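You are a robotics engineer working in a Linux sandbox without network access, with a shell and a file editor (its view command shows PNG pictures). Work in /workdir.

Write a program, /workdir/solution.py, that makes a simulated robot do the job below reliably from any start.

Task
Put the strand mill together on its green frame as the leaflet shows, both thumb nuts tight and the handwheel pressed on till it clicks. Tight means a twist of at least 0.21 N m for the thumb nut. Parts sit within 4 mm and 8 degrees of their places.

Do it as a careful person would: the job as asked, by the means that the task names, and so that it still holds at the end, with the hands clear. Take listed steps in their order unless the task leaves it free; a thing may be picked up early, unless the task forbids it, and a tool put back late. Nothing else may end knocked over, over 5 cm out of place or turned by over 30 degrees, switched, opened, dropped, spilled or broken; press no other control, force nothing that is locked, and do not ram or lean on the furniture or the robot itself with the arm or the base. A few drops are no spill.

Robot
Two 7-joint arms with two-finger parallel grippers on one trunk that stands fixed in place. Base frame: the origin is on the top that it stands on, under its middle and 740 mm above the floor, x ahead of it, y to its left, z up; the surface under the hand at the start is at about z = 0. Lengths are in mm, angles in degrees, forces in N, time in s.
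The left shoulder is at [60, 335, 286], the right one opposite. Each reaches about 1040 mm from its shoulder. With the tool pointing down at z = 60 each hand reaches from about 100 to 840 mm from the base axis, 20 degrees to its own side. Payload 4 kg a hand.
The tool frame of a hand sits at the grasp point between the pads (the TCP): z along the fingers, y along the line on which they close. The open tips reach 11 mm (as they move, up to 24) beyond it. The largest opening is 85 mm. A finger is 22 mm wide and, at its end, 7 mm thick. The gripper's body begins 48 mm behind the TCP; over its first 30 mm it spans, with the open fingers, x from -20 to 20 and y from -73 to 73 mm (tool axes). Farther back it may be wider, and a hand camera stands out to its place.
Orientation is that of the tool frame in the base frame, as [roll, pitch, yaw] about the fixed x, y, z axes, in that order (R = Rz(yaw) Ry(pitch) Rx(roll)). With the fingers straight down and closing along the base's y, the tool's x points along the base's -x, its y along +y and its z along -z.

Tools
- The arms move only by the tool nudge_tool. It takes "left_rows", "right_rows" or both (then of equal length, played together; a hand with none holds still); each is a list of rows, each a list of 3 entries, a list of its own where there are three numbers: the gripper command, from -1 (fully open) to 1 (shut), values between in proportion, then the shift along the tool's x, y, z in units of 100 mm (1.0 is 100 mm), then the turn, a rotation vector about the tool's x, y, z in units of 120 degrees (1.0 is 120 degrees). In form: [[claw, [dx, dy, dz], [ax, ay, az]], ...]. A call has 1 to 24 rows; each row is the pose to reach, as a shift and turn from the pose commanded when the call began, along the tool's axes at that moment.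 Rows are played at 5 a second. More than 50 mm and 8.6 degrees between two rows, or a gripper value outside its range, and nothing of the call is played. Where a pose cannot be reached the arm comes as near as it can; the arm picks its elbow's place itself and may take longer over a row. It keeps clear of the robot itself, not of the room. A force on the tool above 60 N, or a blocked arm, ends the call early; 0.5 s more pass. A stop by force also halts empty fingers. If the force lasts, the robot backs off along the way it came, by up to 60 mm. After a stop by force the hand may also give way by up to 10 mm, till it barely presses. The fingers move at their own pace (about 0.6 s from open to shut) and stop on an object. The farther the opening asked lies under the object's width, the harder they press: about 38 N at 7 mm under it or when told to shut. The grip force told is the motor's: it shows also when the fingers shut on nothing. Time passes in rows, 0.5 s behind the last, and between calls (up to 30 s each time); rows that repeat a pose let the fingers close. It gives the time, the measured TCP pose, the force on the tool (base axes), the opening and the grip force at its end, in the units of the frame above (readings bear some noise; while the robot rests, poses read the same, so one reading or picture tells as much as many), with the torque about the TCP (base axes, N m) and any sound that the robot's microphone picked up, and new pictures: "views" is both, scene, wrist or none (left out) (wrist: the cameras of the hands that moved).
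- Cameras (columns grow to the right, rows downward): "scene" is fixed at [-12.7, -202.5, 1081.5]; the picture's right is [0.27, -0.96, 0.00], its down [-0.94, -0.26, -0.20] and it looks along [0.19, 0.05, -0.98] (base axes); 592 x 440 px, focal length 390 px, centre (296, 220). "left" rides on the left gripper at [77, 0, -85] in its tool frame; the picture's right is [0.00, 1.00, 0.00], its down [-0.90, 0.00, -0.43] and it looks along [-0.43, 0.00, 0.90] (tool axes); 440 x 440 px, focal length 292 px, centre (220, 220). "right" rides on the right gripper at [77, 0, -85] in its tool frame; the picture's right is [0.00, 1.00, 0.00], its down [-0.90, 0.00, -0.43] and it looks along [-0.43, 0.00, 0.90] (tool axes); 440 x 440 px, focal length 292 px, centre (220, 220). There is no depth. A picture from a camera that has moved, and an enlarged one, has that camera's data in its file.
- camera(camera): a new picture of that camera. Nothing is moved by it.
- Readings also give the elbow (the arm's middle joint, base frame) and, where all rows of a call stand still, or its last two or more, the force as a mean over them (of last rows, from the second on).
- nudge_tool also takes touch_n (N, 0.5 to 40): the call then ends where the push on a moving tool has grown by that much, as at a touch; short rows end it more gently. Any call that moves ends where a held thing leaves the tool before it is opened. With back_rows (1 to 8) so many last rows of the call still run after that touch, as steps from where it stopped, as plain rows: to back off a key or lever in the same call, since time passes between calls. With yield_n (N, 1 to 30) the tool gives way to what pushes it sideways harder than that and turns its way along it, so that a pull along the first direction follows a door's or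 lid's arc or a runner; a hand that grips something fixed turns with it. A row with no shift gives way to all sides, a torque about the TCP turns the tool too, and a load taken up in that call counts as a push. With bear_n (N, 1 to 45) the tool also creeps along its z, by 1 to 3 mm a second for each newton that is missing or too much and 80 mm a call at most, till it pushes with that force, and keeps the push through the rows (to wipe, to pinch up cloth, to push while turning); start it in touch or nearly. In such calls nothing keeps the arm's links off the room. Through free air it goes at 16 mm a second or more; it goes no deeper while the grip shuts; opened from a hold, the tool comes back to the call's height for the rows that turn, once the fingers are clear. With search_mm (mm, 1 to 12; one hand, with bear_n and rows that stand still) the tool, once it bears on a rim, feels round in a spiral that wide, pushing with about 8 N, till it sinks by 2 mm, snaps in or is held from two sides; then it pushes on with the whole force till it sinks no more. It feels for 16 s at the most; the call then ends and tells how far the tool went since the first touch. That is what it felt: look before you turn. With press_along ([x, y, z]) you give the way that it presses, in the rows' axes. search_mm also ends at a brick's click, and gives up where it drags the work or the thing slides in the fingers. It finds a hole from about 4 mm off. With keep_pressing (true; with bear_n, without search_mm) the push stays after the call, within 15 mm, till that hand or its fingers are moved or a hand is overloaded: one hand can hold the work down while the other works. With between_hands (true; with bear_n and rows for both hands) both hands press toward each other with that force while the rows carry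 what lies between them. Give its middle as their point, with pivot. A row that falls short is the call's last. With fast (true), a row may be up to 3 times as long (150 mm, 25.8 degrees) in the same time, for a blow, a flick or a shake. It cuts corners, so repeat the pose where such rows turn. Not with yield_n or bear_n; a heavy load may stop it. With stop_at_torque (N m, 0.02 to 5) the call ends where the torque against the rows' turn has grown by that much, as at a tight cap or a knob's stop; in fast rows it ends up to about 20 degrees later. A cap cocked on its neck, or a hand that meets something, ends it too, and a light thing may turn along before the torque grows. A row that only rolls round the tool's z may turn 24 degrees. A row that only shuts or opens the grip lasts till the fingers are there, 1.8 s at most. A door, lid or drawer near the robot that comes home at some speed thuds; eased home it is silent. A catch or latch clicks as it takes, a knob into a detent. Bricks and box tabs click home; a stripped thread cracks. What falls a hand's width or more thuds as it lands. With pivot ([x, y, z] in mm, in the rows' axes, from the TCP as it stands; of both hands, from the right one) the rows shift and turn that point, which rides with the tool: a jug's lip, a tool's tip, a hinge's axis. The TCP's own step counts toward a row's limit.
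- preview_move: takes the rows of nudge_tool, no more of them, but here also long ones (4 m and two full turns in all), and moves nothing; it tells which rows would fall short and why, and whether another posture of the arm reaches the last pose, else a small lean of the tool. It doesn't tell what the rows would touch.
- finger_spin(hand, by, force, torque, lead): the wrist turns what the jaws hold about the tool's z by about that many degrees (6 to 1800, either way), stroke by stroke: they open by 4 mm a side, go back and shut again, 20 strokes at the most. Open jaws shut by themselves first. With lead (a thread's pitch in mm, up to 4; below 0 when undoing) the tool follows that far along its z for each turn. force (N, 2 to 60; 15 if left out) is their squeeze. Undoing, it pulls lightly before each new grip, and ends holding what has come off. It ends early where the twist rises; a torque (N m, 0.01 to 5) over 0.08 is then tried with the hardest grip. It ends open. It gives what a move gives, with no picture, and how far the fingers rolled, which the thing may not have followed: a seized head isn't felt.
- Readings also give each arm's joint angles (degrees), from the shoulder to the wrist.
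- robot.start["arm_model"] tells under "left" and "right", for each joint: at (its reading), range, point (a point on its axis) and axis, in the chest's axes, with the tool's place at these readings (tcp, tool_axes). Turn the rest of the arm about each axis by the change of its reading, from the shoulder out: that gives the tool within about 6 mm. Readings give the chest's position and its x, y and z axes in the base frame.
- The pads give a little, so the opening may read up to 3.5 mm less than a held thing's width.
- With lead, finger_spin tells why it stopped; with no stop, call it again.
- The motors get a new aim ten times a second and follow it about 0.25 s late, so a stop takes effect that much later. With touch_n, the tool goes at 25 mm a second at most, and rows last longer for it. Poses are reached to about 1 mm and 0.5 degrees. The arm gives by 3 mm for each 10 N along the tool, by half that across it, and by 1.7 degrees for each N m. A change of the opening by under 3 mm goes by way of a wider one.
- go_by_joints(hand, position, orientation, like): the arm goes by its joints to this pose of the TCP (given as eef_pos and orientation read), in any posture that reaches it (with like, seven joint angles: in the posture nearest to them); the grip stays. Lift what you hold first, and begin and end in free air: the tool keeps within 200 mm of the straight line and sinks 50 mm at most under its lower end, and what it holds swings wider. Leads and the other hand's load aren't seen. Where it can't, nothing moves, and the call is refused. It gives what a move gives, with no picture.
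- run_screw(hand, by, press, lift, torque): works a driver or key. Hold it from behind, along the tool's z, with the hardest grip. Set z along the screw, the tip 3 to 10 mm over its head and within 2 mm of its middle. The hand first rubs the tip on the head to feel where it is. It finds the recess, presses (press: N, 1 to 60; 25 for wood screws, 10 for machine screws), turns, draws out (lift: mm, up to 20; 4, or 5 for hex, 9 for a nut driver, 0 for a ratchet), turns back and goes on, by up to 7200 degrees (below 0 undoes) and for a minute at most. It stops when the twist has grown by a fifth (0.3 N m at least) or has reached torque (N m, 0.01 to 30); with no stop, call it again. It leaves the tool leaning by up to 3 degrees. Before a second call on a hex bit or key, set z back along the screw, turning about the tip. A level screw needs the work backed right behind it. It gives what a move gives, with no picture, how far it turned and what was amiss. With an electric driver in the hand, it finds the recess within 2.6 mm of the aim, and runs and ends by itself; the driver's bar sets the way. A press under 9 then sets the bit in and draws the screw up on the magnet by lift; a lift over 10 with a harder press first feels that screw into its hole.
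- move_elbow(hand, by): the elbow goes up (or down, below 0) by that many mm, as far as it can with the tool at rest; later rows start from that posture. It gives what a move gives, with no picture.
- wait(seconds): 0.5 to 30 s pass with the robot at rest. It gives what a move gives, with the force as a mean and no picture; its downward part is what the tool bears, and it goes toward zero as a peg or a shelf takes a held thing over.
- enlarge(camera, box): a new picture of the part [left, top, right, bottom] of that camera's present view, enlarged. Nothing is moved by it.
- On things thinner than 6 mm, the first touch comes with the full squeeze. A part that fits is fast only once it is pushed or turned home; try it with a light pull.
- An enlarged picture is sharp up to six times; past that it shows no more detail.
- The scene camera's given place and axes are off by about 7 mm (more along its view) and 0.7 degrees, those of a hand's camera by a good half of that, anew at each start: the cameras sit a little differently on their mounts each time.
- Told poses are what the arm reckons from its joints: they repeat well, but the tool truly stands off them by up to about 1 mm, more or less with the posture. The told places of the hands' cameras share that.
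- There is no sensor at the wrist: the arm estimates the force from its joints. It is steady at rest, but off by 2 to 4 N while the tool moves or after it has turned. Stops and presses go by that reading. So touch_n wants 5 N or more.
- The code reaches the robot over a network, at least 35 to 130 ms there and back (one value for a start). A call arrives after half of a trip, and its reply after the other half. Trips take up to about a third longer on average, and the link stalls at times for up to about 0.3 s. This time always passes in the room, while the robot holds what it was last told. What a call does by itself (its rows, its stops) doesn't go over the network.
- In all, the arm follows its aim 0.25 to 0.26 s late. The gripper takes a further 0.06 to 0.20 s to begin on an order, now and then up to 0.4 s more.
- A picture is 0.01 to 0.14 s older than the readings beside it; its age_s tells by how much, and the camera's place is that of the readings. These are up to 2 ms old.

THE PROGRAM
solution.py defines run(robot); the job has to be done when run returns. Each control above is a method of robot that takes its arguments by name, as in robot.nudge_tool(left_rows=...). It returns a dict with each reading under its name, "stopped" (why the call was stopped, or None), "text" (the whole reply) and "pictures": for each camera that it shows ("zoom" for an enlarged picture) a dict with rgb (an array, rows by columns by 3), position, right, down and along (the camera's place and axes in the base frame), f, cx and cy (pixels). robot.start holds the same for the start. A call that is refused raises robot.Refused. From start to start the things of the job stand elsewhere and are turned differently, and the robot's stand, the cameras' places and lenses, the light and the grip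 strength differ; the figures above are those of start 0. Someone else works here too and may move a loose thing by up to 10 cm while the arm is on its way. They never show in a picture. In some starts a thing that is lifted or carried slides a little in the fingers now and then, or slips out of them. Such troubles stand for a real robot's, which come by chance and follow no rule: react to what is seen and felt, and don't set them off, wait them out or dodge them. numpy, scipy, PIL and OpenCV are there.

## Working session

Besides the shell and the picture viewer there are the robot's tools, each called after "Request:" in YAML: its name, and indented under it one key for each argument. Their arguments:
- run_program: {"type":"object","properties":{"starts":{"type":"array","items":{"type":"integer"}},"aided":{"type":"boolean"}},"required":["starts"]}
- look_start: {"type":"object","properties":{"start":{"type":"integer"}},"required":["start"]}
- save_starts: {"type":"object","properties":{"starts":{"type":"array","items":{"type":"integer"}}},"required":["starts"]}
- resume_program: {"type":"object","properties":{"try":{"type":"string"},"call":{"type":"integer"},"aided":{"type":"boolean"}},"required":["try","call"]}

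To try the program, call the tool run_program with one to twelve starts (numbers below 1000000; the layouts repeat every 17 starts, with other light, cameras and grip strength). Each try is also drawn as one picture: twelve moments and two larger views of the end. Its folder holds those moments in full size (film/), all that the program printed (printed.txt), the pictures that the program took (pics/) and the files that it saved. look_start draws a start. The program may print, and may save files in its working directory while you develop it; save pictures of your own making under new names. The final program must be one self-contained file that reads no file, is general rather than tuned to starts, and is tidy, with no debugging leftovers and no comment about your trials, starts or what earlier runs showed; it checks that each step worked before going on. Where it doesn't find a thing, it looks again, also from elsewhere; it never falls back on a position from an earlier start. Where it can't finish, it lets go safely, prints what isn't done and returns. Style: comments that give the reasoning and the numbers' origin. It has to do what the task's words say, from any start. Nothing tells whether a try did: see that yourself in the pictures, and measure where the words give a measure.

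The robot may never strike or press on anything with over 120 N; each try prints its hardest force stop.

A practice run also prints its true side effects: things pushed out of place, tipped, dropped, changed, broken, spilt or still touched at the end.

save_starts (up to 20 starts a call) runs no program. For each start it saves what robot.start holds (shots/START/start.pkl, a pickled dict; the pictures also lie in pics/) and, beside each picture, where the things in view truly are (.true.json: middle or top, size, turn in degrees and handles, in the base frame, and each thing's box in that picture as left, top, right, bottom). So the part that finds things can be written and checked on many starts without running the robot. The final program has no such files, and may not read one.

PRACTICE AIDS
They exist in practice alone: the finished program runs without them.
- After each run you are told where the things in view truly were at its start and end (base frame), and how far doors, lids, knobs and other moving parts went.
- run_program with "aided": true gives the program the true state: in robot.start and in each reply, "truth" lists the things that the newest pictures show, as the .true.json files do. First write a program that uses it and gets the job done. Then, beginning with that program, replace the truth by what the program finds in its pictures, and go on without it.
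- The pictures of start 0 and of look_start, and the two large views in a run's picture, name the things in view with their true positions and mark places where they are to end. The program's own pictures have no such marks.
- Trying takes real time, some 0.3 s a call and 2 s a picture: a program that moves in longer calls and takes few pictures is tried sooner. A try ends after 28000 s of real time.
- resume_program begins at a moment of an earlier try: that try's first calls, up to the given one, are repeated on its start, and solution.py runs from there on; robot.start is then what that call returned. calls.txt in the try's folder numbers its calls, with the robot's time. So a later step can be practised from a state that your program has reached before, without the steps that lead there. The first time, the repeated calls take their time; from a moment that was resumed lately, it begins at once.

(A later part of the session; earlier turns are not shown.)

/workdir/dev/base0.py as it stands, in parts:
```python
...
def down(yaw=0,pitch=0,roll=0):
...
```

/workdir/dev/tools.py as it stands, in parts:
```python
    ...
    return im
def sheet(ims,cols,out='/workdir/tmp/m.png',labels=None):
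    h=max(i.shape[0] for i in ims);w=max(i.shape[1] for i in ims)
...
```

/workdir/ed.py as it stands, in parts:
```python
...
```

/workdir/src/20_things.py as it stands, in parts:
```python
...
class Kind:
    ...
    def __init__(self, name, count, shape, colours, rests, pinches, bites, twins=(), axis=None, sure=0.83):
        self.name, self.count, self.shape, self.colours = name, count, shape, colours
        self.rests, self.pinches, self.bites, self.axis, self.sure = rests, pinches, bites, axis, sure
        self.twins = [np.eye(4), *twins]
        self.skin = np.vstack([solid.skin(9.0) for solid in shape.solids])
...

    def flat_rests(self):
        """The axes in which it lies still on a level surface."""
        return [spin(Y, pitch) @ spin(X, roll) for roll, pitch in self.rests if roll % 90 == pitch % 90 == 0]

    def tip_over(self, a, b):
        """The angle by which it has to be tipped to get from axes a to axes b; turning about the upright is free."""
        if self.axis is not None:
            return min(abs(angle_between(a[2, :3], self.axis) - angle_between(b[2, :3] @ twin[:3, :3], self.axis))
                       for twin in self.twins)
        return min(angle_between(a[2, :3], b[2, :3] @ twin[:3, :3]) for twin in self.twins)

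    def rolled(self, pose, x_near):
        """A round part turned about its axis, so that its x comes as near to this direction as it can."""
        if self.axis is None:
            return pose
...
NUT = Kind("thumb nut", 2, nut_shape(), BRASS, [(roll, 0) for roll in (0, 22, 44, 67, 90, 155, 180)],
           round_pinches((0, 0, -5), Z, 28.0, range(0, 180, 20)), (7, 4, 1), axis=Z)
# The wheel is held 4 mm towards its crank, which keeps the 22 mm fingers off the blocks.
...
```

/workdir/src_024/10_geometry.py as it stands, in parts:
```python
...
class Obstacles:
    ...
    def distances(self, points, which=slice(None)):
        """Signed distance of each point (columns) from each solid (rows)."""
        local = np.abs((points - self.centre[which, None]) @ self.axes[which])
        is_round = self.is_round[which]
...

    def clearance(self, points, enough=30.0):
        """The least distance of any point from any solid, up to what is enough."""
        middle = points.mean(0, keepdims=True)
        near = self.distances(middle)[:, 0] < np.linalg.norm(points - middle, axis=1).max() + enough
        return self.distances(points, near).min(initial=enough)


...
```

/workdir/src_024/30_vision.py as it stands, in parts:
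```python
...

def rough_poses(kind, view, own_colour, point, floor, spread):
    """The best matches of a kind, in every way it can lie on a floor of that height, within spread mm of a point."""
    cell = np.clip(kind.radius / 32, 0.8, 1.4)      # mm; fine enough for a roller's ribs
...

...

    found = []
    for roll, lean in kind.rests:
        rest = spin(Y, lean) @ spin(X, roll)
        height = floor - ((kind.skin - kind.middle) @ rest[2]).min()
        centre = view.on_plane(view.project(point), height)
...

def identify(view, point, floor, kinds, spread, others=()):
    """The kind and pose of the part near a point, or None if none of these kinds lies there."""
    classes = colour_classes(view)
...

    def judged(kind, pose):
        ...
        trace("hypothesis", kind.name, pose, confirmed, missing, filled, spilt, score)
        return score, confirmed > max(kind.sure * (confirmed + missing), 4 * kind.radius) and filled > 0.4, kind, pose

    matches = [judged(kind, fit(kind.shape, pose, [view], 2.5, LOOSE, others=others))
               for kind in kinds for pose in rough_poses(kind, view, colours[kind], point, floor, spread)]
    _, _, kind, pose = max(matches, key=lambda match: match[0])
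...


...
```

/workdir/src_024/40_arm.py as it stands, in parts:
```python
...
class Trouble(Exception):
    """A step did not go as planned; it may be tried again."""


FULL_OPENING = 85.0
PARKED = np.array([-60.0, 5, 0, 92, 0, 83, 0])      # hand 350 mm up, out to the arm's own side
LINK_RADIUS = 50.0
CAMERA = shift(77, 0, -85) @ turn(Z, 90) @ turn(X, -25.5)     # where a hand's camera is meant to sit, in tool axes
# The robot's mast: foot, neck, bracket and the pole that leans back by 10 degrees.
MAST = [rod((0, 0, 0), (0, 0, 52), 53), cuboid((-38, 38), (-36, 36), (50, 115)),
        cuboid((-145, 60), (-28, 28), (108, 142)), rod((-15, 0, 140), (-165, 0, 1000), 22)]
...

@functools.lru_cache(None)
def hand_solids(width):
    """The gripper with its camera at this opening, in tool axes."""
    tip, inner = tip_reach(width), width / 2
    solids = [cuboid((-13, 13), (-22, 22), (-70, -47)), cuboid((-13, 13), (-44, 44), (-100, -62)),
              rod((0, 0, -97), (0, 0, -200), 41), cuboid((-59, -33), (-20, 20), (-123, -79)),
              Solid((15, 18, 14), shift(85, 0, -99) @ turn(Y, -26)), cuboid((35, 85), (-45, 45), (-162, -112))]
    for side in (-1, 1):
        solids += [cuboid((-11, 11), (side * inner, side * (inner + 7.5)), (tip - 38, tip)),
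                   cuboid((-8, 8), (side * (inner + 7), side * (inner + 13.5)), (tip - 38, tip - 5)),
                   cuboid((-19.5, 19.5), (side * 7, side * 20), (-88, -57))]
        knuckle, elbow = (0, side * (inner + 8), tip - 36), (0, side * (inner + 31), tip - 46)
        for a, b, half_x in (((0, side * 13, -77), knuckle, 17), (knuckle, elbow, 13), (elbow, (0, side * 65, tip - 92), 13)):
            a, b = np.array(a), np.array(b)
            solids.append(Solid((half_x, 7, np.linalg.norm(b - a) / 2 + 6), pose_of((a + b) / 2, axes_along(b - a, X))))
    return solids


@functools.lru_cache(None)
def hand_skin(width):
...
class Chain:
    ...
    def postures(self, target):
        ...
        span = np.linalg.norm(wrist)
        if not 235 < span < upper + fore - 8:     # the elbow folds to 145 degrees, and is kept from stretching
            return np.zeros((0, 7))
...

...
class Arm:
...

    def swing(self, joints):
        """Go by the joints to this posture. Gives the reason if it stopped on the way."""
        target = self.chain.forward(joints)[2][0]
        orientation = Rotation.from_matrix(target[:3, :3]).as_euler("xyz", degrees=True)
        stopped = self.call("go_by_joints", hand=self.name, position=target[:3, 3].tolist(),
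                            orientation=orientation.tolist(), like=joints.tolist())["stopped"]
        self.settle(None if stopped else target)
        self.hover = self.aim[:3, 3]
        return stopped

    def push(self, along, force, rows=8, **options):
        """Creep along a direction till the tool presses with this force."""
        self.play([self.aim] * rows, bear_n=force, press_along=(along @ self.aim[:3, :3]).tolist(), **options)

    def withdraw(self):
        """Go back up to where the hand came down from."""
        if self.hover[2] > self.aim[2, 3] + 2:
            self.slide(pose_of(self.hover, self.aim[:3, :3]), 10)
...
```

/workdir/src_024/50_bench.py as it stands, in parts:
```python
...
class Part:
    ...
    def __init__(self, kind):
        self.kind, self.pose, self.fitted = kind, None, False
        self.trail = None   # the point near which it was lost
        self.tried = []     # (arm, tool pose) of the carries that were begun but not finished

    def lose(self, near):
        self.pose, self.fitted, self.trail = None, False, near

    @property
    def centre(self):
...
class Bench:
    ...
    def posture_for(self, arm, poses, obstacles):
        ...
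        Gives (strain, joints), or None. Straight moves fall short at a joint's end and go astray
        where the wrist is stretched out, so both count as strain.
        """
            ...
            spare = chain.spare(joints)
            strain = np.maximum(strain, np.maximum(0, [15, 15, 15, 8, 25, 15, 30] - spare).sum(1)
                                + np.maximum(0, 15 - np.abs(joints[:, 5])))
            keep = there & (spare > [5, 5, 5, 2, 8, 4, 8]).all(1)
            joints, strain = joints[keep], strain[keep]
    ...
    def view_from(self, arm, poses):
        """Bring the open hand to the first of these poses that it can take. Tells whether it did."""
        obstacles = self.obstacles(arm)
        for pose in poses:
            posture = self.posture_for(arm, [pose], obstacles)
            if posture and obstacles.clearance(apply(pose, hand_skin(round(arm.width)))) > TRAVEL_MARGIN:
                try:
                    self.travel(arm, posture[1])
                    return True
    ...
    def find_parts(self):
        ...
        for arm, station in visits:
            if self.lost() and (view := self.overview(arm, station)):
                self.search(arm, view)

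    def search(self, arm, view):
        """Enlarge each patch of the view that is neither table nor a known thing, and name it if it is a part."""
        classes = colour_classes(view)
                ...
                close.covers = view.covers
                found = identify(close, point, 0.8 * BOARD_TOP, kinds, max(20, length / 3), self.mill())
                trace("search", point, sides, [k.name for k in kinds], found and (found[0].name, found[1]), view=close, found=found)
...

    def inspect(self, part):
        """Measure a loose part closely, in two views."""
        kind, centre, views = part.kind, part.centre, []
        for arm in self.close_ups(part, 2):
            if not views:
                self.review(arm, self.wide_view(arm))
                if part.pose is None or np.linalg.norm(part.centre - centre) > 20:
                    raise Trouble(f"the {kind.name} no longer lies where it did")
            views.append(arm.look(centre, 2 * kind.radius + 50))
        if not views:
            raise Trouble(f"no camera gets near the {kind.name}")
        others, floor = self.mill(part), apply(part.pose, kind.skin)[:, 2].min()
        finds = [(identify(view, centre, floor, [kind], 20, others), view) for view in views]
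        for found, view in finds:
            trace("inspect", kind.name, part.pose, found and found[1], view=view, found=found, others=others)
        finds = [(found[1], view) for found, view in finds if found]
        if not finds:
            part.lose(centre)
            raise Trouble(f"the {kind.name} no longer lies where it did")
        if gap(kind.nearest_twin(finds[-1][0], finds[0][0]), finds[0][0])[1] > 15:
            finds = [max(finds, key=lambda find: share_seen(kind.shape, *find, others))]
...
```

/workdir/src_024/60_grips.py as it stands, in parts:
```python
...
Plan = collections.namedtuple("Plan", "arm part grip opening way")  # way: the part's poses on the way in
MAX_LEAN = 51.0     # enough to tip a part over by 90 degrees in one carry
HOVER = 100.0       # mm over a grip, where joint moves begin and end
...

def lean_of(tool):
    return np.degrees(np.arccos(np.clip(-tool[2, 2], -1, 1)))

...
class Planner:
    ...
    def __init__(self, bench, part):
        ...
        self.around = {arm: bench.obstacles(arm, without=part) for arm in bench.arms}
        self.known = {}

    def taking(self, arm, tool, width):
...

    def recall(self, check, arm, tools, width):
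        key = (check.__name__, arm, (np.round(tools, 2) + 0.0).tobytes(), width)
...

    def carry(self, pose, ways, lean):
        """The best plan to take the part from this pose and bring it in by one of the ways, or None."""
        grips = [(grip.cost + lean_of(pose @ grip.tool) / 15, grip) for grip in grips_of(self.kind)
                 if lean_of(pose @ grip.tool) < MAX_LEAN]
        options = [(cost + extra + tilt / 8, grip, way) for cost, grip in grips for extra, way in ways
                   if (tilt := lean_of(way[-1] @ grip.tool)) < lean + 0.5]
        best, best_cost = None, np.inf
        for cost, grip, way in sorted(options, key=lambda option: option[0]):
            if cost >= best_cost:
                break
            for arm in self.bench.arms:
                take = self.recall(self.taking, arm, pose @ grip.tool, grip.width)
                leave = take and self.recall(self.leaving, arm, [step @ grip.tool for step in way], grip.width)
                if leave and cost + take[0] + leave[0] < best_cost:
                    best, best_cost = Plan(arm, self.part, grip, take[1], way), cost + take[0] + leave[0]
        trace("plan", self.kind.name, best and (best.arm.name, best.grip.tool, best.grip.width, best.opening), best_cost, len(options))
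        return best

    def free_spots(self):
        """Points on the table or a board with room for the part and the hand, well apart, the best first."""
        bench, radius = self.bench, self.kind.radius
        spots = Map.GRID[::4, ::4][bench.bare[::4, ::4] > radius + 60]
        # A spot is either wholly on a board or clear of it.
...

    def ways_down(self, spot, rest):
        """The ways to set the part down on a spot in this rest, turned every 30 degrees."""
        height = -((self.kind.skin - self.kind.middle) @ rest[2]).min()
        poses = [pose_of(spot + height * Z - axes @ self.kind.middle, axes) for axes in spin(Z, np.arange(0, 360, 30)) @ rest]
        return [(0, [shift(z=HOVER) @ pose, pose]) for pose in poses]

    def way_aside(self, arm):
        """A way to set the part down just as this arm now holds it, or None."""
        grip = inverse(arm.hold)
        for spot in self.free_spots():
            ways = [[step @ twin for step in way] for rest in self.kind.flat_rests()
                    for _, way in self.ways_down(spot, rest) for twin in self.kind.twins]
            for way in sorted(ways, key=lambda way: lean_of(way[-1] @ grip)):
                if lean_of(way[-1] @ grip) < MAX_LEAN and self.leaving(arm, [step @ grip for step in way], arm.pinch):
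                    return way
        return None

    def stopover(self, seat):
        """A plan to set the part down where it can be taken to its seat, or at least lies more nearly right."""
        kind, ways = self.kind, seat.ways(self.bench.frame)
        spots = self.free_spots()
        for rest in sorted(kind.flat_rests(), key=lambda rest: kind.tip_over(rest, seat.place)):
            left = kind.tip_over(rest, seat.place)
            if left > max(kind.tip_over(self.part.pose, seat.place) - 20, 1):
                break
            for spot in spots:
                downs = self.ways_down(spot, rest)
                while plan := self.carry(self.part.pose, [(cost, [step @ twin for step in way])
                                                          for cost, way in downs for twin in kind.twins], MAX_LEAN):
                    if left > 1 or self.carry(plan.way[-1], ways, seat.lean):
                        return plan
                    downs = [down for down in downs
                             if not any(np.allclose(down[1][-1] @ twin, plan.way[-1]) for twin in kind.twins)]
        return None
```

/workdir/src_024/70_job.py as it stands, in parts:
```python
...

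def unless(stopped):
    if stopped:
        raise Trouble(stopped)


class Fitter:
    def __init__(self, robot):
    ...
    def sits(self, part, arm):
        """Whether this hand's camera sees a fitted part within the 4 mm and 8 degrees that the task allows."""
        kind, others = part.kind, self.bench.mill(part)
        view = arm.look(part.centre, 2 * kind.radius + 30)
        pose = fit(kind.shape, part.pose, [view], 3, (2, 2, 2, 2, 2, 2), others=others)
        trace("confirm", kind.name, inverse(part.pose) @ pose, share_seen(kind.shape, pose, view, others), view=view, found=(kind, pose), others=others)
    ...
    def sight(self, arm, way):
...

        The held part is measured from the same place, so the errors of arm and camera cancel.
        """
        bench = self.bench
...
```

```bash
cd /workdir && python3 - <<'E'
from ed import *
# --- kinds
rep('20',
'''    def flat_rests(self):
        """The axes in which it lies still on a level surface."""
        return [spin(Y, pitch) @ spin(X, roll) for roll, pitch in self.rests if roll % 90 == pitch % 90 == 0]
''','''    def flat_rests(self):
        """The axes in which it lies still on a level surface."""
        return [rest for rest in self.rests if np.abs(rest[2]).max() > 0.999]

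    @functools.cached_property
    def odd_rests(self):
        """All other ways up, about 15 degrees apart: a part that has fallen may lean on anything."""
        rests = list(self.rests)
        for pitch, roll in itertools.product(sorted(range(-90, 91, 15), key=abs), range(0, 360, 15)):
            rest = spin(Y, pitch) @ spin(X, roll)
            if np.ptp(self.skin @ rest[2]) < 90 and all(self.tip_over(rest, other) > 12 for other in rests):
                rests.append(rest)
        return rests[len(self.rests):]
''',
'''        self.rests, self.pinches, self.bites, self.axis, self.sure = rests, pinches, bites, axis, sure
''','''        self.pinches, self.bites, self.axis, self.sure = pinches, bites, axis, sure
        self.rests = [spin(Y, pitch) @ spin(X, roll) for roll, pitch in rests]
''',
'range(0, 180, 20)), (7, 4, 1), axis=Z)','range(0, 180, 20)), (7, 4, 2), axis=Z, sure=0.8)')
# --- vision
rep('30',
'''def rough_poses(kind, view, own_colour, point, floor, spread):
    """The best matches of a kind, in every way it can lie on a floor of that height, within spread mm of a point."""''',
'''def rough_poses(kind, rests, view, own_colour, point, floor, spread):
    """The best matches of a kind that lies in one of the rests on a floor of that height, within spread mm of a point."""''',
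'''    for roll, lean in kind.rests:
        rest = spin(Y, lean) @ spin(X, roll)
''','''    for rest in rests:
''',
'''def identify(view, point, floor, kinds, spread, others=()):
    """The kind and pose of the part near a point, or None if none of these kinds lies there."""''',
'''def identify(view, point, floor, kinds, spread, others, misses):
    """The kind and pose of the part near a point, or None if none of these kinds lies there.

    misses: how often it has been looked for in vain. It may then lie oddly or in shade, so more is tried and less is asked.
    """''',
'''        return score, confirmed > max(kind.sure * (confirmed + missing), 4 * kind.radius) and filled > 0.4, kind, pose
''','''        sure = kind.sure - 0.03 * min(misses, 5)
        return score, confirmed > max(sure * (confirmed + missing), 4 * kind.radius) and filled > 0.4, kind, pose
''',
'''               for kind in kinds for pose in rough_poses(kind, view, colours[kind], point, floor, spread)]''',
'''               for kind in kinds for rests in ([kind.rests, kind.odd_rests] if misses else [kind.rests])
               for pose in rough_poses(kind, rests, view, colours[kind], point, floor, spread)]''')
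# --- arm
rep('40',
'''        if not 235 < span < upper + fore - 8:     # the elbow folds to 145 degrees, and is kept from stretching''',
'''        if not 235 < span < upper + fore - 12:    # the elbow folds to 145 degrees, and is kept bent by 20''')
cut('40','    def swing(self, joints):','    def push(','''    def swing(self, joints):
        """Go by the joints to this posture. Gives the reason if it stopped on the way."""
        target = self.chain.forward(joints)[2][0]
        order = {"hand": self.name, "position": target[:3, 3].tolist(), "like": joints.tolist(),
                 "orientation": Rotation.from_matrix(target[:3, :3]).as_euler("xyz", degrees=True).tolist()}
        try:
            stopped = self.call("go_by_joints", **order)["stopped"]
        except Trouble:
            # No joint move starts with a joint at its end. Rows do, so they make the first third of the way.
            for tool in self.chain.forward(np.linspace(self.joints, joints, 10)[1:4])[2]:
                unless(self.slide(tool))
            stopped = self.call("go_by_joints", **order)["stopped"]
        self.settle(None if stopped else target)
        self.hover = self.aim[:3, 3]
        return stopped

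''')
rep('40','''    """A step did not go as planned; it may be tried again."""

''','''    """A step did not go as planned; it may be tried again."""


def unless(stopped):
    """Go on, unless a move was stopped."""
    if stopped:
        raise Trouble(stopped)

''')
rep('70','''def unless(stopped):
    if stopped:
        raise Trouble(stopped)


''','')
# --- bench
rep('50',
'''        self.trail = None   # the point near which it was lost
''','''        self.trail = None   # the point near which it was lost
        self.misses = 0     # how often it was lost, or looked for in vain
''',
'''        self.pose, self.fitted, self.trail = None, False, near
''','''        self.pose, self.fitted, self.trail = None, False, near
        self.misses += 1
''',
'''        where the wrist is stretched out, so both count as strain.''','''        where the wrist or the elbow is stretched out, so these count as strain.''',
'[15, 15, 15, 8, 25, 15, 30] - spare).sum(1)\n                                + np.maximum(0, 15 - np.abs(joints[:, 5])))',
'[15, 15, 15, 8, 25, 15, 30] - spare).sum(1)\n                                + np.maximum(0, [45, 15] - np.abs(joints[:, [3, 5]])).sum(1))',
'keep = there & (spare > [5, 5, 5, 2, 8, 4, 8]).all(1)','keep = there & (spare > [5, 5, 5, 2, 8, 4, 8]).all(1) & (joints[:, 3] > 20)',
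'''        obstacles = self.obstacles(arm)
        for pose in poses:
            posture = self.posture_for(arm, [pose], obstacles)
            if posture and obstacles.clearance(apply(pose, hand_skin(round(arm.width)))) > TRAVEL_MARGIN:''',
'''        obstacles = self.obstacles(arm)
        if arm.opening < FULL_OPENING:
            arm.open_to(FULL_OPENING)
        for pose in poses:
            posture = self.posture_for(arm, [pose], obstacles)
            if posture and obstacles.clearance(apply(pose, hand_skin(round(arm.width)))) > TRAVEL_MARGIN:''',
'''            if self.lost() and (view := self.overview(arm, station)):
                self.search(arm, view)
''','''            if self.lost() and (view := self.overview(arm, station)):
                self.search(arm, view)
        for part in self.lost():
            part.misses += 1
''',
'''                found = identify(close, point, 0.8 * BOARD_TOP, kinds, max(20, length / 3), self.mill())''',
'''                misses = max(part.misses for part in self.lost() if part.kind in kinds)
                found = identify(close, point, 0.8 * BOARD_TOP, kinds, max(20, length / 3), self.mill(), misses)''')
cut('50','    def inspect(self, part):','        if gap(kind.nearest_twin(finds','''    def inspect(self, part):
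        """Measure a loose part closely, in two views if it can be made out in as many."""
        kind, centre, finds = part.kind, part.centre, []
        for count, arm in enumerate(self.close_ups(part, 4)):
            if count == 0:
                self.review(arm, self.wide_view(arm))
                if part.pose is None or np.linalg.norm(part.centre - centre) > 20:
                    raise Trouble(f"the {kind.name} no longer lies where it did")
            view, others = arm.look(centre, 2 * kind.radius + 50), self.mill(part)
            found = identify(view, centre, apply(part.pose, kind.skin)[:, 2].min(), [kind], 20, others, part.misses)
            trace("inspect", kind.name, part.pose, found and found[1], view=view, found=found, others=others)
            finds += [(found[1], view)] if found else []
            if len(finds) == 2:
                break
        if not finds:
            part.lose(centre)
            raise Trouble(f"the {kind.name} cannot be made out where it lay")
''')
# --- grips
rep('60','MAX_LEAN = 51.0     # enough to tip a part over by 90 degrees in one carry','MAX_LEAN = 61.0     # beyond it the back of the hand comes down to the table')
cut('60','@functools.lru_cache(None)\ndef grips_of','def lean_of','''@functools.lru_cache(None)
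def grips_of(kind):
    """Every pinch, with the camera to either side, from every 5 degrees round it and to every depth.

    A leaning hand reaches a low part only with the corners of its 22 mm pads, so each shallow grip also comes shifted aside.
    """
    reaches = [(side * (11 - max(bite, 3)), bite) for bite in kind.bites for side in ((0, -1, 1) if 0 < bite < 6 else (0,))]
    grips = []
    for (point, closing, width), side, angle in itertools.product(kind.pinches, (1, -1), range(0, 360, 5)):
        z = spin(closing, angle) @ axes_along(closing, np.eye(3)[np.abs(closing).argmin()])[:, 0]
        pinch = pose_of(point, np.column_stack([np.cross(side * closing, z), side * closing, z]))
        for aside, bite in reaches:
            # Shallow grips hold less, and a part held off its middle, by its ends or by corners swivels more easily.
            cost = (kind.bites[0] - bite) / 3 + abs(point[0]) / 6 + (width > kind.pinches[0][2] + 20) + abs(aside) / 6
            grips.append(Grip(cost, pinch @ shift(aside, 0, bite - tip_reach(width)), width))
    return grips


''')
cut('60','    def carry(self, pose, ways, lean):','    def free_spots','''    def carry(self, pose, ways, lean):
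        """The best plan to take the part from this pose and bring it in by one of the ways, or None."""
        grips = grips_of(self.kind)
        tools = np.array([grip.tool for grip in grips])
        first, last = lean_of(pose @ tools), np.array([lean_of(way[-1] @ tools) for _, way in ways])
        costs = np.add.outer([cost for cost, _ in ways], [grip.cost for grip in grips]) + first / 15 + last / 8
        costs[(first > MAX_LEAN) | (last > lean + 0.5)] = np.inf
        best, best_cost = None, np.inf
        for w, g in zip(*np.unravel_index(np.argsort(costs, None), costs.shape)):
            cost, grip, way = costs[w, g], grips[g], ways[w][1]
            if cost >= best_cost:
                break
            for arm in self.bench.arms:
                take = self.recall(self.taking, arm, pose @ grip.tool, grip.width)
                if take and cost + take[0] < best_cost:
                    leave = self.recall(self.leaving, arm, [step @ grip.tool for step in way], grip.width)
                    if leave and cost + take[0] + leave[0] < best_cost:
                        best, best_cost = Plan(arm, self.part, grip, take[1], way), cost + take[0] + leave[0]
        trace("plan", self.kind.name, best and (best.arm.name, best.grip.tool, best.grip.width, best.opening), best_cost, np.isfinite(costs).sum())
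        return best

''')
rep('60','np.clip(-tool[2, 2], -1, 1)','np.clip(-tool[..., 2, 2], -1, 1)')
cut('60','    def stopover(self, seat):',None,'''    def stopover(self, seat):
        """A plan to set the part down where it can be taken to its seat, or lies more nearly right, or at least more freely."""
        kind, ways = self.kind, seat.ways(self.bench.frame)
        spots = self.free_spots()
        for rest, spot in itertools.product(sorted(kind.flat_rests(), key=lambda rest: kind.tip_over(rest, seat.place)), spots):
            if kind.tip_over(rest, self.part.pose) < 20 and np.linalg.norm((spot - self.part.centre)[:2]) < 40:
                continue
            downs = self.ways_down(spot, rest)
            while downs and (plan := self.carry(self.part.pose, [(cost, [step @ twin for step in way])
                                                                 for cost, way in downs for twin in kind.twins], MAX_LEAN)):
                if kind.tip_over(rest, seat.place) > 1 or self.carry(plan.way[-1], ways, seat.lean):
                    return plan
                downs = [down for down in downs if not any(np.allclose(down[1][-1] @ twin, plan.way[-1]) for twin in kind.twins)]
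        return None

''')
rep('70','''        frame = fit(FRAME, bench.frame, views, 4, (1.5, 1.5, 1.5, 0.2, 0.2, 0.3), others=others)''',
'''        frame = fit(FRAME, bench.frame, views, 4, (1.5, 1.5, 0.1, 0.02, 0.02, 0.3), others=others)''',
'''        The held part is measured from the same place, so the errors of arm and camera cancel.
''','''        The held part is measured from the same place, so the errors of arm and camera cancel. Height and tilt
        are known better than they can be seen from above.
''')
E
grep -h "^sight" runs/024_*/trace.txt | cut -c1-70 | awk 'NR%4==0' | head -20
```

```text
sight <1.2 0.4 1.6 | 0.1 0.1 0.3> 0.93 #53 (cpu 65)
sight <-0.9 0.3 1.9 | 0.1 0.1 0.1> 0.80 #67 (cpu 79)
sight <-0.2 0.1 0.9 | 0.0 -0.0 0.1> 0.95 #105 (cpu 112)
sight <-0.4 1.2 -1.1 | 0.1 -0.0 0.2> 0.96 #148 (cpu 131)
sight <0.5 0.5 1.6 | 0.2 0.0 -0.0> 0.87 #61 (cpu 70)
sight <-0.6 0.2 0.3 | 0.0 0.0 0.2> 0.96 #99 (cpu 100)
sight <-0.4 0.7 -0.6 | 0.0 0.0 0.2> 0.98 #139 (cpu 114)
sight <0.3 -1.1 -1.7 | -0.1 -0.1 -0.2> 0.72 #60 (cpu 75)
sight <0.7 0.0 0.2 | -0.2 0.1 -0.1> 0.92 #87 (cpu 91)
sight <0.1 -0.8 -0.4 | -0.1 0.1 -0.1> 0.92 #123 (cpu 112)
sight <-0.9 -1.3 0.9 | 0.2 -0.1 1.1> 0.92 #52 (cpu 66)
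sight <-0.1 -0.9 -4.7 | 0.0 0.2 -0.6> 0.62 #75 (cpu 82)
sight <-0.0 0.7 -0.9 | 0.4 0.2 -0.2> 0.79 #98 (cpu 95)
sight <-1.0 -0.7 -0.8 | 0.0 0.0 0.4> 0.70 #130 (cpu 111)
```

```bash
cd /workdir && cat > dev/droptest.py <<'E'
exec(open('/workdir/dev/tools.py').read())
import os
TRACE['quiet']|={'plan'}
seed=int(sys.argv[1]);N=int(sys.argv[2]);only=sys.argv[3] if len(sys.argv)>3 else ''
def states():
    out=[]
    for d in sorted(glob.glob('/workdir/runs/02[4-9]_*')+glob.glob('/workdir/runs/03*_*')):
        if not os.path.exists(d+'/trace.txt'): continue
        for l in open(d+'/trace.txt'):
            if l.startswith('STEP') and only in l: out.append((d.split('/')[-1],int(l.split('(cpu')[0].split()[-2])))
    return out
S=states()
def setup(k):
    rng=np.random.default_rng(k)
    run,n=S[rng.integers(len(S))];F=load_state(run,n);b=F.bench
    for p in b.parts: p.__dict__.setdefault('misses',0)
    for a,new in zip(F.seats,leaflet_steps()): new.part,new.done=a.part,a.done;a.__dict__=new.__dict__
    seat=next(s for s in F.seats if not s.done)
    part=rng.choice([p for p in b.lying() if not p.fitted and p.kind is seat.kind]);kind=part.kind
    floors=Obstacles([cuboid((-500,1000),(-1500,1500),(-200,0)),*[s.grown(0.5) for s in b.boards],FRAME.at(b.frame)[0]])
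    rest_=Obstacles(b.mill(part)+b.cradles+b.boards+MAST+b.backdrop+b.clutter)
    while True:
        R=spin(Z,rng.uniform(0,360))@kind.flat_rests()[rng.integers(len(kind.flat_rests()))]
        c=part.centre+(b.frame[:3,3]-part.centre)*rng.uniform(0,1)*(rng.random()<.4)+rng.normal(0,30,3)
        lev=10 if floors.clearance(np.array([[*c[:2],8.]]))<0 else 0
        c[2]=lev-((kind.skin-kind.middle)@R[2]).min()
        T=pose_of(c-R@kind.middle,R)
        if rest_.clearance(apply(T,kind.skin))>-0.1: break
    part.pose=T
    return run,n,F,seat,part
if __name__=='__main__':
  for k in range(seed,seed+N):
    run,n,F,seat,part=setup(k);b=F.bench;t=time.time();log=[]
    start=pp(inverse(b.frame)@part.pose)
    for i in range(7):
        P=Planner(b,part);plan=P.carry(part.pose,seat.ways(b.frame),seat.lean)
        if plan: log.append('seat(%d)'%lean_of(part.pose@plan.grip.tool));break
        plan=P.stopover(seat)
        if not plan: log.append('NO GRIP');break
        log.append('%d(%d,%d)'%(part.kind.tip_over(plan.way[-1],seat.place),lean_of(part.pose@plan.grip.tool),lean_of(plan.way[-1]@plan.grip.tool)))
        part.pose=plan.way[-1]
    else: log.append('LOOP')
    print(k,run,n,part.kind.name,start,' '.join(log),'%.0fs'%(time.time()-t),flush=True)
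E
export OMP_NUM_THREADS=1 OPENBLAS_NUM_THREADS=1; (timeout 500 python3 dev/droptest.py 0 14 nut > tmp/d1.txt 2>&1 &) ; timeout 500 python3 dev/droptest.py 100 30 > tmp/d2.txt 2>&1; cat tmp/d1.txt tmp/d2.txt | tr -s ' '
```

```text
0 024_start5 498 thumb nut [101.16 -72.26 15. ] [ 0. 0. 97.41] seat(0) 1s
1 024_start2 468 thumb nut [ 221.94 -311.65 13.7 ] [ 90. 0. -17.94] 90(0,0) 90(0,0) 90(0,0) 90(0,0) 90(0,0) 90(0,0) 90(0,0) LOOP 85s
2 024_start5 498 thumb nut [ 152.93 -263.5 23.7 ] [ 90. 0. 107.75] 0(35,60) seat(0) 7s
3 024_start5 498 thumb nut [ 88.22 -235.57 10. ] [-180. 0. -95.26] 180(0,0) 180(0,0) 180(0,0) 180(0,0) 180(0,0) 180(0,0) 180(0,0) LOOP 78s
4 024_start3 448 thumb nut [-45.37 -5.75 10. ] [-180. 0. -175.91] NO GRIP 60s
100 024_start5 87 brass bearing block [120.71 151.48 17.5 ] [ 0. 0. -111.98] seat(0) 0s
101 024_start1 565 handwheel [ 95.21 -145.6 18. ] [-90. -0. -37.89] seat(50) 4s
102 024_start2 337 brass bearing block [ 51.08 344.24 17.5 ] [ 0. 0. -149.17] 90(40,49) 90(0,0) 90(0,0) 90(0,0) 90(0,0) 90(0,0) 90(0,0) LOOP 40s
103 024_start3 84 brass bearing block [-45.4 310.36 17.5 ] [180. 0. 80.77] 90(39,50) 90(0,0) 0(49,40) seat(0) 8s
104 024_start3 373 top plate [91.12 31.65 0. ] [ 0. 0. -179.76] seat(0) 1s
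105 024_start1 519 thumb nut [ 191.22 -202.79 13.7 ] [90. 0. -3.09] 0(59,30) seat(0) 2s
106 024_start3 84 brass bearing block [-145.79 101.71 7.5 ] [ 0. 0. 115.8] seat(14) 3s
107 024_start1 106 brass bearing block [-112.76 -82.95 7.5 ] [180. 0. 171.95] 180(9,9) 90(39,50) 0(49,40) seat(4) 11s
108 024_start0 76 brass bearing block [-113.16 -129.32 7.5 ] [ 0. 0. -132.52] seat(0) 0s
109 024_start3 84 brass bearing block [-85.24 304.26 19. ] [ 90. 0. -57.08] 90(0,0) 0(49,40) seat(0) 7s
<sys>:0: UserWarning: Gimbal lock detected. Setting third angle to zero since it is not possible to uniquely determine all angles.
110 024_start3 214 black spacer block [-135.62 -49.66 33. ] [-35.26 90. 0. ] 0(49,40) seat(0) 7s
111 024_start2 396 top plate [115.91 -37.68 0. ] [ 0. 0. -11.36] seat(0) 0s
112 024_start1 346 white roller [ 42.35 -255.78 25. ] [ 0. 0. 94.27] seat(15) 4s
113 024_start1 519 thumb nut [ 184.3 -207.99 15. ] [ 0. 0. 61.35] seat(0) 0s
114 024_start1 262 black spacer block [-99.36 279.81 15.5 ] [ 0. 0. 51.16] 0(29,29) seat(0) 10s
115 024_start3 253 black spacer block [244.73 184.38 33. ] [142.65 90. 0. ] 89(59,30) 0(35,54) seat(0) 20s
116 024_start1 403 brass bearing block [ 65.58 192.37 17.5 ] [ 180. 0. -163.07] seat(0) 2s
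117 024_start1 233 silver roller [ -55.92 -193.67 25. ] [ 0. 0. 39.23] seat(0) 1s
118 024_start2 244 black spacer block [291.44 282.05 9. ] [ 90. 0. 171.63] 0(59,30) seat(0) 7s
119 024_start2 337 brass bearing block [-62.19 338.24 19. ] [ 90. 0. -96.55] 0(50,39) seat(0) 4s
120 024_start2 97 brass bearing block [ 38.02 183.5 19. ] [90. 0. 20.44] 0(49,40) seat(0) 4s
121 024_start1 459 thumb nut [166.92 -50.75 15. ] [ 0. 0. 107.23] seat(0) 0s
122 024_start5 377 white roller [ 59.65 -234.39 25. ] [ 0. 0. -59.19] seat(0) 0s
123 024_start0 76 brass bearing block [ -8.6 254.78 17.5 ] [180. 0. 19.24] 90(39,50) 90(0,0) 90(0,0) 90(0,0) 90(0,0) 90(0,0) 90(0,0) LOOP 27s
124 024_start5 407 brass bearing block [ 9.48 280.77 19. ] [ 90. 0. -76.8] 0(50,39) seat(0) 5s
125 024_start2 367 brass bearing block [-10.04 194.23 17.5 ] [180. 0. 177.61] seat(0) 2s
126 024_start1 565 handwheel [ 62.23 -385.7 8. ] [-90. 0. -21.5] seat(59) 1s
127 024_start2 468 thumb nut [ 145.65 -269.49 15. ] [ 0. 0. 75.36] seat(0) 0s
128 024_start3 399 thumb nut [-145.2 -33.34 0. ] [180. 0. 169.97] 180(0,0) 180(0,0) 180(0,0) 180(0,0) 180(0,0) 180(0,0) 180(0,0) LOOP 82s
129 024_start3 84 brass bearing block [-10.22 324.39 17.5 ] [180. 0. 84.22] 90(39,50) 90(0,0) 0(49,40) seat(0) 8s
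```

```bash
cd /workdir && cat > tmp/t1.py <<'E'
import sys
sys.argv=['',0,0,sys.argv[2] if len(sys.argv)>2 else ''] + [sys.argv[1]]
__name__='x'
exec(open('/workdir/dev/droptest.py').read())
def topview(b,spots=(),out='/workdir/tmp/m.png'):
    s=0.7;im=np.full((int(800*s),int(1400*s),3),255,np.uint8)
    px=lambda p:np.round(np.stack([(700-p[...,1])*s,(720-p[...,0])*s],-1)).astype(np.int32)
    for p in px(Map.GRID[::3,::3][b.bare[::3,::3]>1]): cv2.circle(im,tuple(int(v) for v in p),1,(200,220,240),-1)
    for group,col in ((b.boards,(100,150,200)),(b.backdrop+b.clutter,(200,120,120)),(b.cradles,(0,100,150)),(b.mill(),(0,120,0)),(MAST+[a.column() for a in b.arms],(60,60,60))):
        for so in group: cv2.polylines(im,[cv2.convexHull(px(so.skin(max(5,so.half.max()/4))))],True,col,1)
    for k,p in enumerate(spots): cv2.putText(im,str(k),tuple(int(v) for v in px(p)+[-4,4]),0,0.5,(0,0,255),2)
    cv2.imwrite(out,im)
run,n,F,seat,part=setup(int(sys.argv[4]));b=F.bench
P=Planner(b,part);spots=P.free_spots();print(np.array(spots),pp(b.frame))
topview(b,spots)
E
python3 tmp/t1.py 102; cat tmp/d1.txt | tr -s ' ' | tail -n +6
```

```text
[[ 324. -120.   10.]
 [ 120.  156.    0.]
 [ 312.  324.   10.]
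 [ 240.  300.   10.]
 [ 228. -120.   10.]
 [  96. -156.    0.]
 [ 420. -144.    0.]
 [ 312.  396.   10.]] [269.94 109.61   0.  ] [0.   0.   0.11]
```

View /workdir/tmp/m.png

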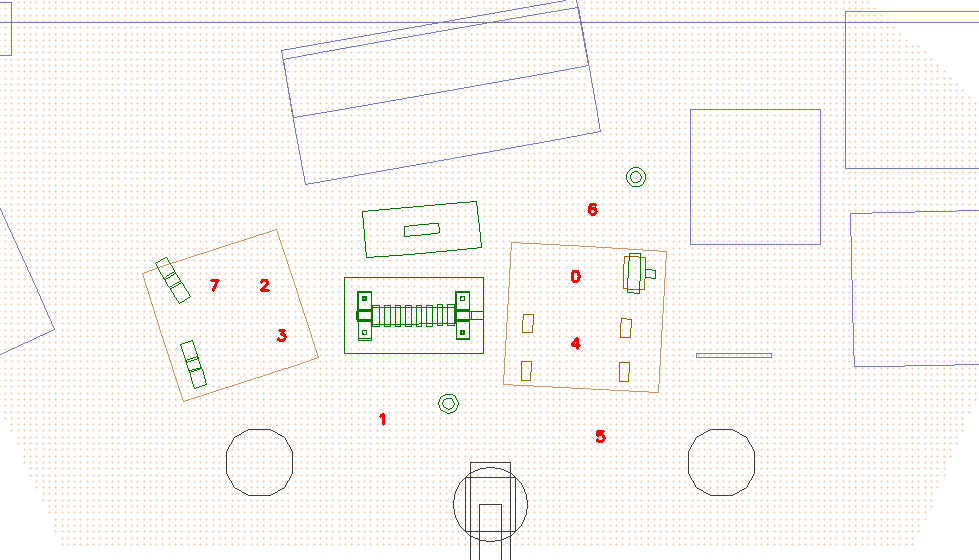

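```bash
cd /workdir && python3 - <<'E'
from ed import *
rep('20','round_pinches((0, 0, -5), Z, 28.0,','round_pinches((0, 0, -5.3), Z, 28.0,')
cut('60','    def ways_down(self, spot, rest):',None,'''    def ways_down(self, spot, rest):
        """The ways to set the part down on a spot in this rest, turned every 30 degrees."""
        kind = self.kind
        height = -((kind.skin - kind.middle) @ rest[2]).min()
        # Twins that differ only by a turn about the upright are among those turns already.
        twins = {tuple(np.round(rest[2] @ twin[:3, :3]) + 0.0): twin for twin in kind.twins}.values()
        poses = [pose_of(spot + height * Z - axes @ kind.middle, axes) @ twin
                 for axes in spin(Z, np.arange(0, 360, 30)) @ rest for twin in twins]
        return [(0, [shift(z=HOVER) @ pose, pose]) for pose in poses]

    def way_aside(self, arm):
        """A way to set the part down just as this arm now holds it, or None."""
        grip = inverse(arm.hold)
        for spot in self.free_spots():
            ways = [way for rest in self.kind.flat_rests() for _, way in self.ways_down(spot, rest)]
            for way in sorted(ways, key=lambda way: lean_of(way[-1] @ grip)):
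                if lean_of(way[-1] @ grip) < MAX_LEAN and self.leaving(arm, [step @ grip for step in way], arm.pinch):
                    return way
        return None

    def set_downs(self, pose, spot, rest):
        """Plans to take the part from this pose to a rest on a spot, each turned another way, the best first."""
        ways = self.ways_down(spot, rest)
        while ways and (plan := self.carry(pose, ways, MAX_LEAN)):
            yield plan
            ways = [(cost, way) for cost, way in ways if way is not plan.way]

    def leads_on(self, pose, spot, seat):
        """Whether the part gets from this pose to its seat, if need be by tipping it over on the spot first."""
        kind, left = self.kind, self.kind.tip_over(pose, seat.place)
        nearer = [rest for rest in kind.flat_rests() if kind.tip_over(rest, seat.place) < left - 20]
        return (self.carry(pose, seat.ways(self.bench.frame), seat.lean) is not None
                or any(self.leads_on(plan.way[-1], spot, seat) for rest in nearer for plan in self.set_downs(pose, spot, rest)))

    def stopover(self, seat):
        """A plan to set the part down, lying as nearly right as can be, where it gets on to its seat; or None."""
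        rests = sorted(self.kind.flat_rests(), key=lambda rest: self.kind.tip_over(rest, seat.place))
        first = None
        for rest, spot in itertools.product(rests, self.free_spots()):
            for plan in self.set_downs(self.part.pose, spot, rest):
                if self.leads_on(plan.way[-1], spot, seat):
                    return plan
                first = first or plan
        return first

''')
E
export OMP_NUM_THREADS=1 OPENBLAS_NUM_THREADS=1; pkill -f droptest; (timeout 400 python3 dev/droptest.py 0 24 nut > tmp/d1.txt 2>&1 &) ; timeout 400 python3 dev/droptest.py 100 50 > tmp/d2.txt 2>&1; cat tmp/d1.txt tmp/d2.txt | tr -s ' ' | grep -v '\] seat' | grep -v Gimb
```

```text
1 024_start2 468 thumb nut [ 221.94 -311.65 13.7 ] [ 90. 0. -17.94] 90(0,0) 0(59,30) seat(0) 101s
2 024_start5 498 thumb nut [ 152.93 -263.5 23.7 ] [ 90. 0. 107.75] 0(35,60) seat(0) 8s
3 024_start5 498 thumb nut [ 88.22 -235.57 10. ] [-180. 0. -95.26] 180(0,0) 90(59,29) 0(59,30) seat(0) 78s
4 024_start3 448 thumb nut [-45.37 -5.75 10. ] [-180. 0. -175.91] 180(4,4) 90(59,29) 0(59,30) seat(0) 186s
102 024_start2 337 brass bearing block [ 51.08 344.24 17.5 ] [ 0. 0. -149.17] 90(40,49) 0(50,40) seat(0) 34s
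103 024_start3 84 brass bearing block [-45.4 310.36 17.5 ] [180. 0. 80.77] 90(39,50) 0(49,40) seat(0) 10s
105 024_start1 519 thumb nut [ 191.22 -202.79 13.7 ] [90. 0. -3.09] 0(59,30) seat(0) 2s
107 024_start1 106 brass bearing block [-112.76 -82.95 7.5 ] [180. 0. 171.95] 180(9,9) 90(40,50) 0(49,40) seat(4) 20s
109 024_start3 84 brass bearing block [-85.24 304.26 19. ] [ 90. 0. -57.08] 90(0,0) 0(49,40) seat(0) 9s
110 024_start3 214 black spacer block [-135.62 -49.66 33. ] [-35.26 90. 0. ] 0(49,40) seat(0) 8s
114 024_start1 262 black spacer block [-99.36 279.81 15.5 ] [ 0. 0. 51.16] 0(29,29) seat(0) 10s
115 024_start3 253 black spacer block [244.73 184.38 33. ] [142.65 90. 0. ] 89(59,30) 0(35,54) seat(0) 24s
118 024_start2 244 black spacer block [291.44 282.05 9. ] [ 90. 0. 171.63] 0(59,30) seat(0) 7s
119 024_start2 337 brass bearing block [-62.19 338.24 19. ] [ 90. 0. -96.55] 0(50,40) seat(0) 4s
120 024_start2 97 brass bearing block [ 38.02 183.5 19. ] [90. 0. 20.44] 0(49,40) seat(0) 4s
123 024_start0 76 brass bearing block [ -8.6 254.78 17.5 ] [180. 0. 19.24] 90(39,50) 0(49,40) seat(0) 15s
124 024_start5 407 brass bearing block [ 9.48 280.77 19. ] [ 90. 0. -76.8] 0(50,40) seat(0) 5s
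128 024_start3 399 thumb nut [-145.2 -33.34 0. ] [180. 0. 169.97] 180(0,0) 90(59,29) 0(59,30) seat(0) 161s
129 024_start3 84 brass bearing block [-10.22 324.39 17.5 ] [180. 0. 84.22] 90(39,50) 0(49,40) seat(0) 9s
130 024_start3 448 thumb nut [ 168.25 -199.04 13.7 ] [90. 0. 28.11] 90(0,0) 0(54,35) seat(0) 22s
134 024_start5 154 brass bearing block [-45.37 281.86 19. ] [90. -0. 73.05] 0(49,40) seat(0) 5s
```

```bash
cd /workdir && python3 - <<'E'
from ed import *
rep('10','''    def clearance(self, points, enough=30.0):
        """The least distance of any point from any solid, up to what is enough."""
        middle = points.mean(0, keepdims=True)
        near = self.distances(middle)[:, 0] < np.linalg.norm(points - middle, axis=1).max() + enough
        return self.distances(points, near).min(initial=enough)
''','''    def room(self, points, enough):
        """The distance of each point from the nearest solid, up to what is enough."""
        middle = points.mean(0, keepdims=True)
        near = self.distances(middle)[:, 0] < np.linalg.norm(points - middle, axis=1).max() + enough
        return self.distances(points, near).min(0, initial=enough)

    def clearance(self, points, enough=30.0):
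        return self.room(points, enough).min()
''')
cut('60','    def recall(self','    def free_spots','''    def recall(self, check, *arguments):
        """A check's result, worked out only once for the same arguments."""
        key = check.__name__, *[(np.round(a, 2) + 0.0).tobytes() if np.ndim(a) else a for a in arguments]
        if key not in self.known:
            self.known[key] = check(*arguments)
        return self.known[key]

    def leans(self, pose):
        """How far the tool leans in each grip of the part at this pose; endless where a fingertip has no room."""
        room = self.around[self.bench.arms[0]].room(apply(pose, self.tips), 1.0).reshape(len(self.grips), -1).min(1)
        return np.where(room > 0, lean_of(pose @ self.tools), np.inf)

    def carry(self, pose, ways, lean):
        """The best plan to take the part from this pose and bring it in by one of the ways, or None."""
        first, last = self.recall(self.leans, pose), np.array([self.recall(self.leans, way[-1]) for _, way in ways])
        costs = np.add.outer([cost for cost, _ in ways], [grip.cost for grip in self.grips]) + first / 15 + last / 8
        options = np.argwhere((first < MAX_LEAN) & (last < lean + 0.5))
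        best, best_cost, takes = None, np.inf, {}
        for (w, g), arm in itertools.product(options[np.argsort(costs[tuple(options.T)])], self.bench.arms):
            cost, grip, way = costs[w, g], self.grips[g], ways[w][1]
            if cost >= best_cost:
                break
            if (g, arm) not in takes:
                takes[g, arm] = self.recall(self.taking, arm, pose @ grip.tool, grip.width)
            if (take := takes[g, arm]) and cost + take[0] < best_cost:
                leave = self.recall(self.leaving, arm, [step @ grip.tool for step in way], grip.width)
                if leave and cost + take[0] + leave[0] < best_cost:
                    best, best_cost = Plan(arm, self.part, grip, take[1], way), cost + take[0] + leave[0]
        return best

''')
rep('60','''        self.known = {}
''','''        self.grips = grips_of(self.kind)
        self.tools = np.array([grip.tool for grip in self.grips])
        corners = np.array(list(itertools.product((-11, 11), (-0.5, 0.5), [1])))
        self.tips = np.vstack([apply(grip.tool, corners * [1, grip.width, tip_reach(grip.width)]) for grip in self.grips])
        self.known = {}
''')
rep('70','''        kind, others = part.kind, self.bench.mill(part)
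        part.tried +=''','''        kind, others = part.kind, self.bench.mill(part)
        trace("plan", kind.name, arm.name, grip.tool, grip.width, plan.opening, lean_of(part.pose @ grip.tool), lean_of(plan.way[-1] @ grip.tool), plan.way[-1])
        part.tried +=''')
E
export OMP_NUM_THREADS=1 OPENBLAS_NUM_THREADS=1; pkill -f droptest; python3 -m cProfile -s cumtime dev/droptest.py 4 1 nut | head -32 | cut -c1-150
```

```text
4 024_start3 448 thumb nut [-45.37  -5.75  10.  ] [-180.      0.   -175.91] 180(4,4) 90(59,29) 0(59,30) seat(0) 14s
         3887776 function calls (3872734 primitive calls) in 14.495 seconds

   Ordered by: cumulative time

   ncalls  tottime  percall  cumtime  percall filename:lineno(function)
    387/1    0.007    0.000   14.500   14.500 {built-in method builtins.exec}
        1    0.001    0.001   14.500   14.500 droptest.py:1(<module>)
      144    0.173    0.001   12.917    0.090 60_grips.py:99(carry)
     8688    0.049    0.000   12.649    0.001 60_grips.py:87(recall)
        3    0.001    0.000   12.201    4.067 60_grips.py:170(stopover)
      112    0.001    0.000   11.379    0.102 60_grips.py:156(set_downs)
     2698    0.132    0.000   10.048    0.004 10_geometry.py:153(room)
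     5402    3.127    0.001    9.349    0.002 10_geometry.py:144(distances)
6965/6829    0.015    0.000    7.252    0.001 {built-in method builtins.all}
     2298    0.004    0.000    6.966    0.003 10_geometry.py:159(clearance)
      888    0.005    0.000    6.917    0.008 60_grips.py:45(hand_fits)
     2866    0.012    0.000    6.909    0.002 60_grips.py:46(<genexpr>)
      664    0.004    0.000    6.769    0.010 60_grips.py:61(taking)
    70964    6.571    0.000    6.571    0.000 {method 'reduce' of 'numpy.ufunc' objects}
     8653    0.010    0.000    4.154    0.000 {method 'max' of 'numpy.ndarray' objects}
     8653    0.005    0.000    4.144    0.000 _methods.py:41(_amax)
      400    0.134    0.000    3.561    0.009 60_grips.py:94(leans)
    35/25    0.001    0.000    3.465    0.139 60_grips.py:163(leads_on)
 1001/993    0.001    0.000    3.308    0.003 {built-in method builtins.any}
    42/33    0.001    0.000    3.307    0.100 60_grips.py:168(<genexpr>)
    95999    0.616    0.000    2.692    0.000 _linalg.py:2623(norm)
       82    0.001    0.000    2.195    0.027 60_grips.py:74(leaving)
       56    0.003    0.000    1.149    0.021 __init__.py:1(<module>)
       88    0.011    0.000    0.961    0.011 50_bench.py:134(posture_for)
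      718    0.009    0.000    0.850    0.001 60_grips.py:39(sweep)
      434    0.105    0.000    0.733    0.002 40_arm.py:84(follow)
```

```bash
cd /workdir && python3 - <<'E'
from ed import *
cut('10','        local = np.abs((points - self.centre[which, None])','    def room(','''        local = np.abs(self.axes[which].swapaxes(1, 2) @ (points.T - self.centre[which, :, None]))
        is_round = self.is_round[which]
        local[is_round, 0] = np.linalg.norm(local[is_round, :2], axis=1)
        local[is_round, 1] = 0
        out = local - self.half[which, :, None]
        return np.linalg.norm(np.maximum(out, 0), axis=1) + np.minimum(out.max(1), 0)

''')
E
export OMP_NUM_THREADS=1 OPENBLAS_NUM_THREADS=1; (timeout 500 python3 dev/droptest.py 0 60 nut > tmp/d1.txt 2>&1 &) ; timeout 500 python3 dev/droptest.py 100 200 > tmp/d2.txt 2>&1; wc -l tmp/d?.txt; cat tmp/d1.txt tmp/d2.txt | tr -s ' ' | grep -E 'NO GRIP|LOOP|[0-9][0-9]s$|Error'
```

```text
   60 tmp/d1.txt
  201 tmp/d2.txt
  261 total
13 024_start5 542 thumb nut [ -8.97 -11.37 10. ] [180. 0. 1.24] NO GRIP 6s
33 024_start5 542 thumb nut [-40.2 13.07 23.7 ] [ 90. 0. -155.05] NO GRIP 7s
35 024_start1 459 thumb nut [-24.59 20.37 10. ] [180. 0. -34.44] NO GRIP 5s
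50 024_start5 498 thumb nut [-3.41 13.04 10. ] [180. 0. -59.59] NO GRIP 5s
53 024_start5 498 thumb nut [22.66 22.51 10. ] [-180. 0. -100.9] NO GRIP 5s
54 024_start2 426 thumb nut [-15.29 -30.49 23.7 ] [ 90. 0. -173.42] NO GRIP 5s
115 024_start3 253 black spacer block [244.73 184.38 33. ] [142.65 90. 0. ] 89(59,30) 0(35,54) seat(0) 14s
140 024_start3 253 black spacer block [19.86 -5.37 19. ] [90. 0. 78.89] NO GRIP 4s
148 024_start1 106 brass bearing block [-124.3 -26.19 7.5 ] [180. 0. 25.49] 180(4,4) 90(40,50) 0(49,40) seat(4) 11s
165 024_start3 179 silver roller [ 8.07 -36.52 25. ] [ 0. 0. -98.04] NO GRIP 2s
195 024_start1 459 thumb nut [ 225.16 -220.67 13.7 ] [90. -0. 30.31] NO GRIP 3s
219 024_start1 262 black spacer block [-113.66 262.52 33. ] [100.79 90. 0. ] NO GRIP 1s
254 024_start1 519 thumb nut [ 22.55 -83.56 23.7 ] [ 90. 0. -171.6] NO GRIP 3s
270 024_start3 179 silver roller [ -64.27 -172.34 25. ] [ 0. 0. 15.55] NO GRIP 2s
285 024_start3 448 thumb nut [-17.81 -17.16 25. ] [ 0. 0. 86.87] NO GRIP 14s
291 024_start0 158 silver roller [ -54.24 -155.43 25. ] [ 0. 0. 99.03] NO GRIP 2s
```

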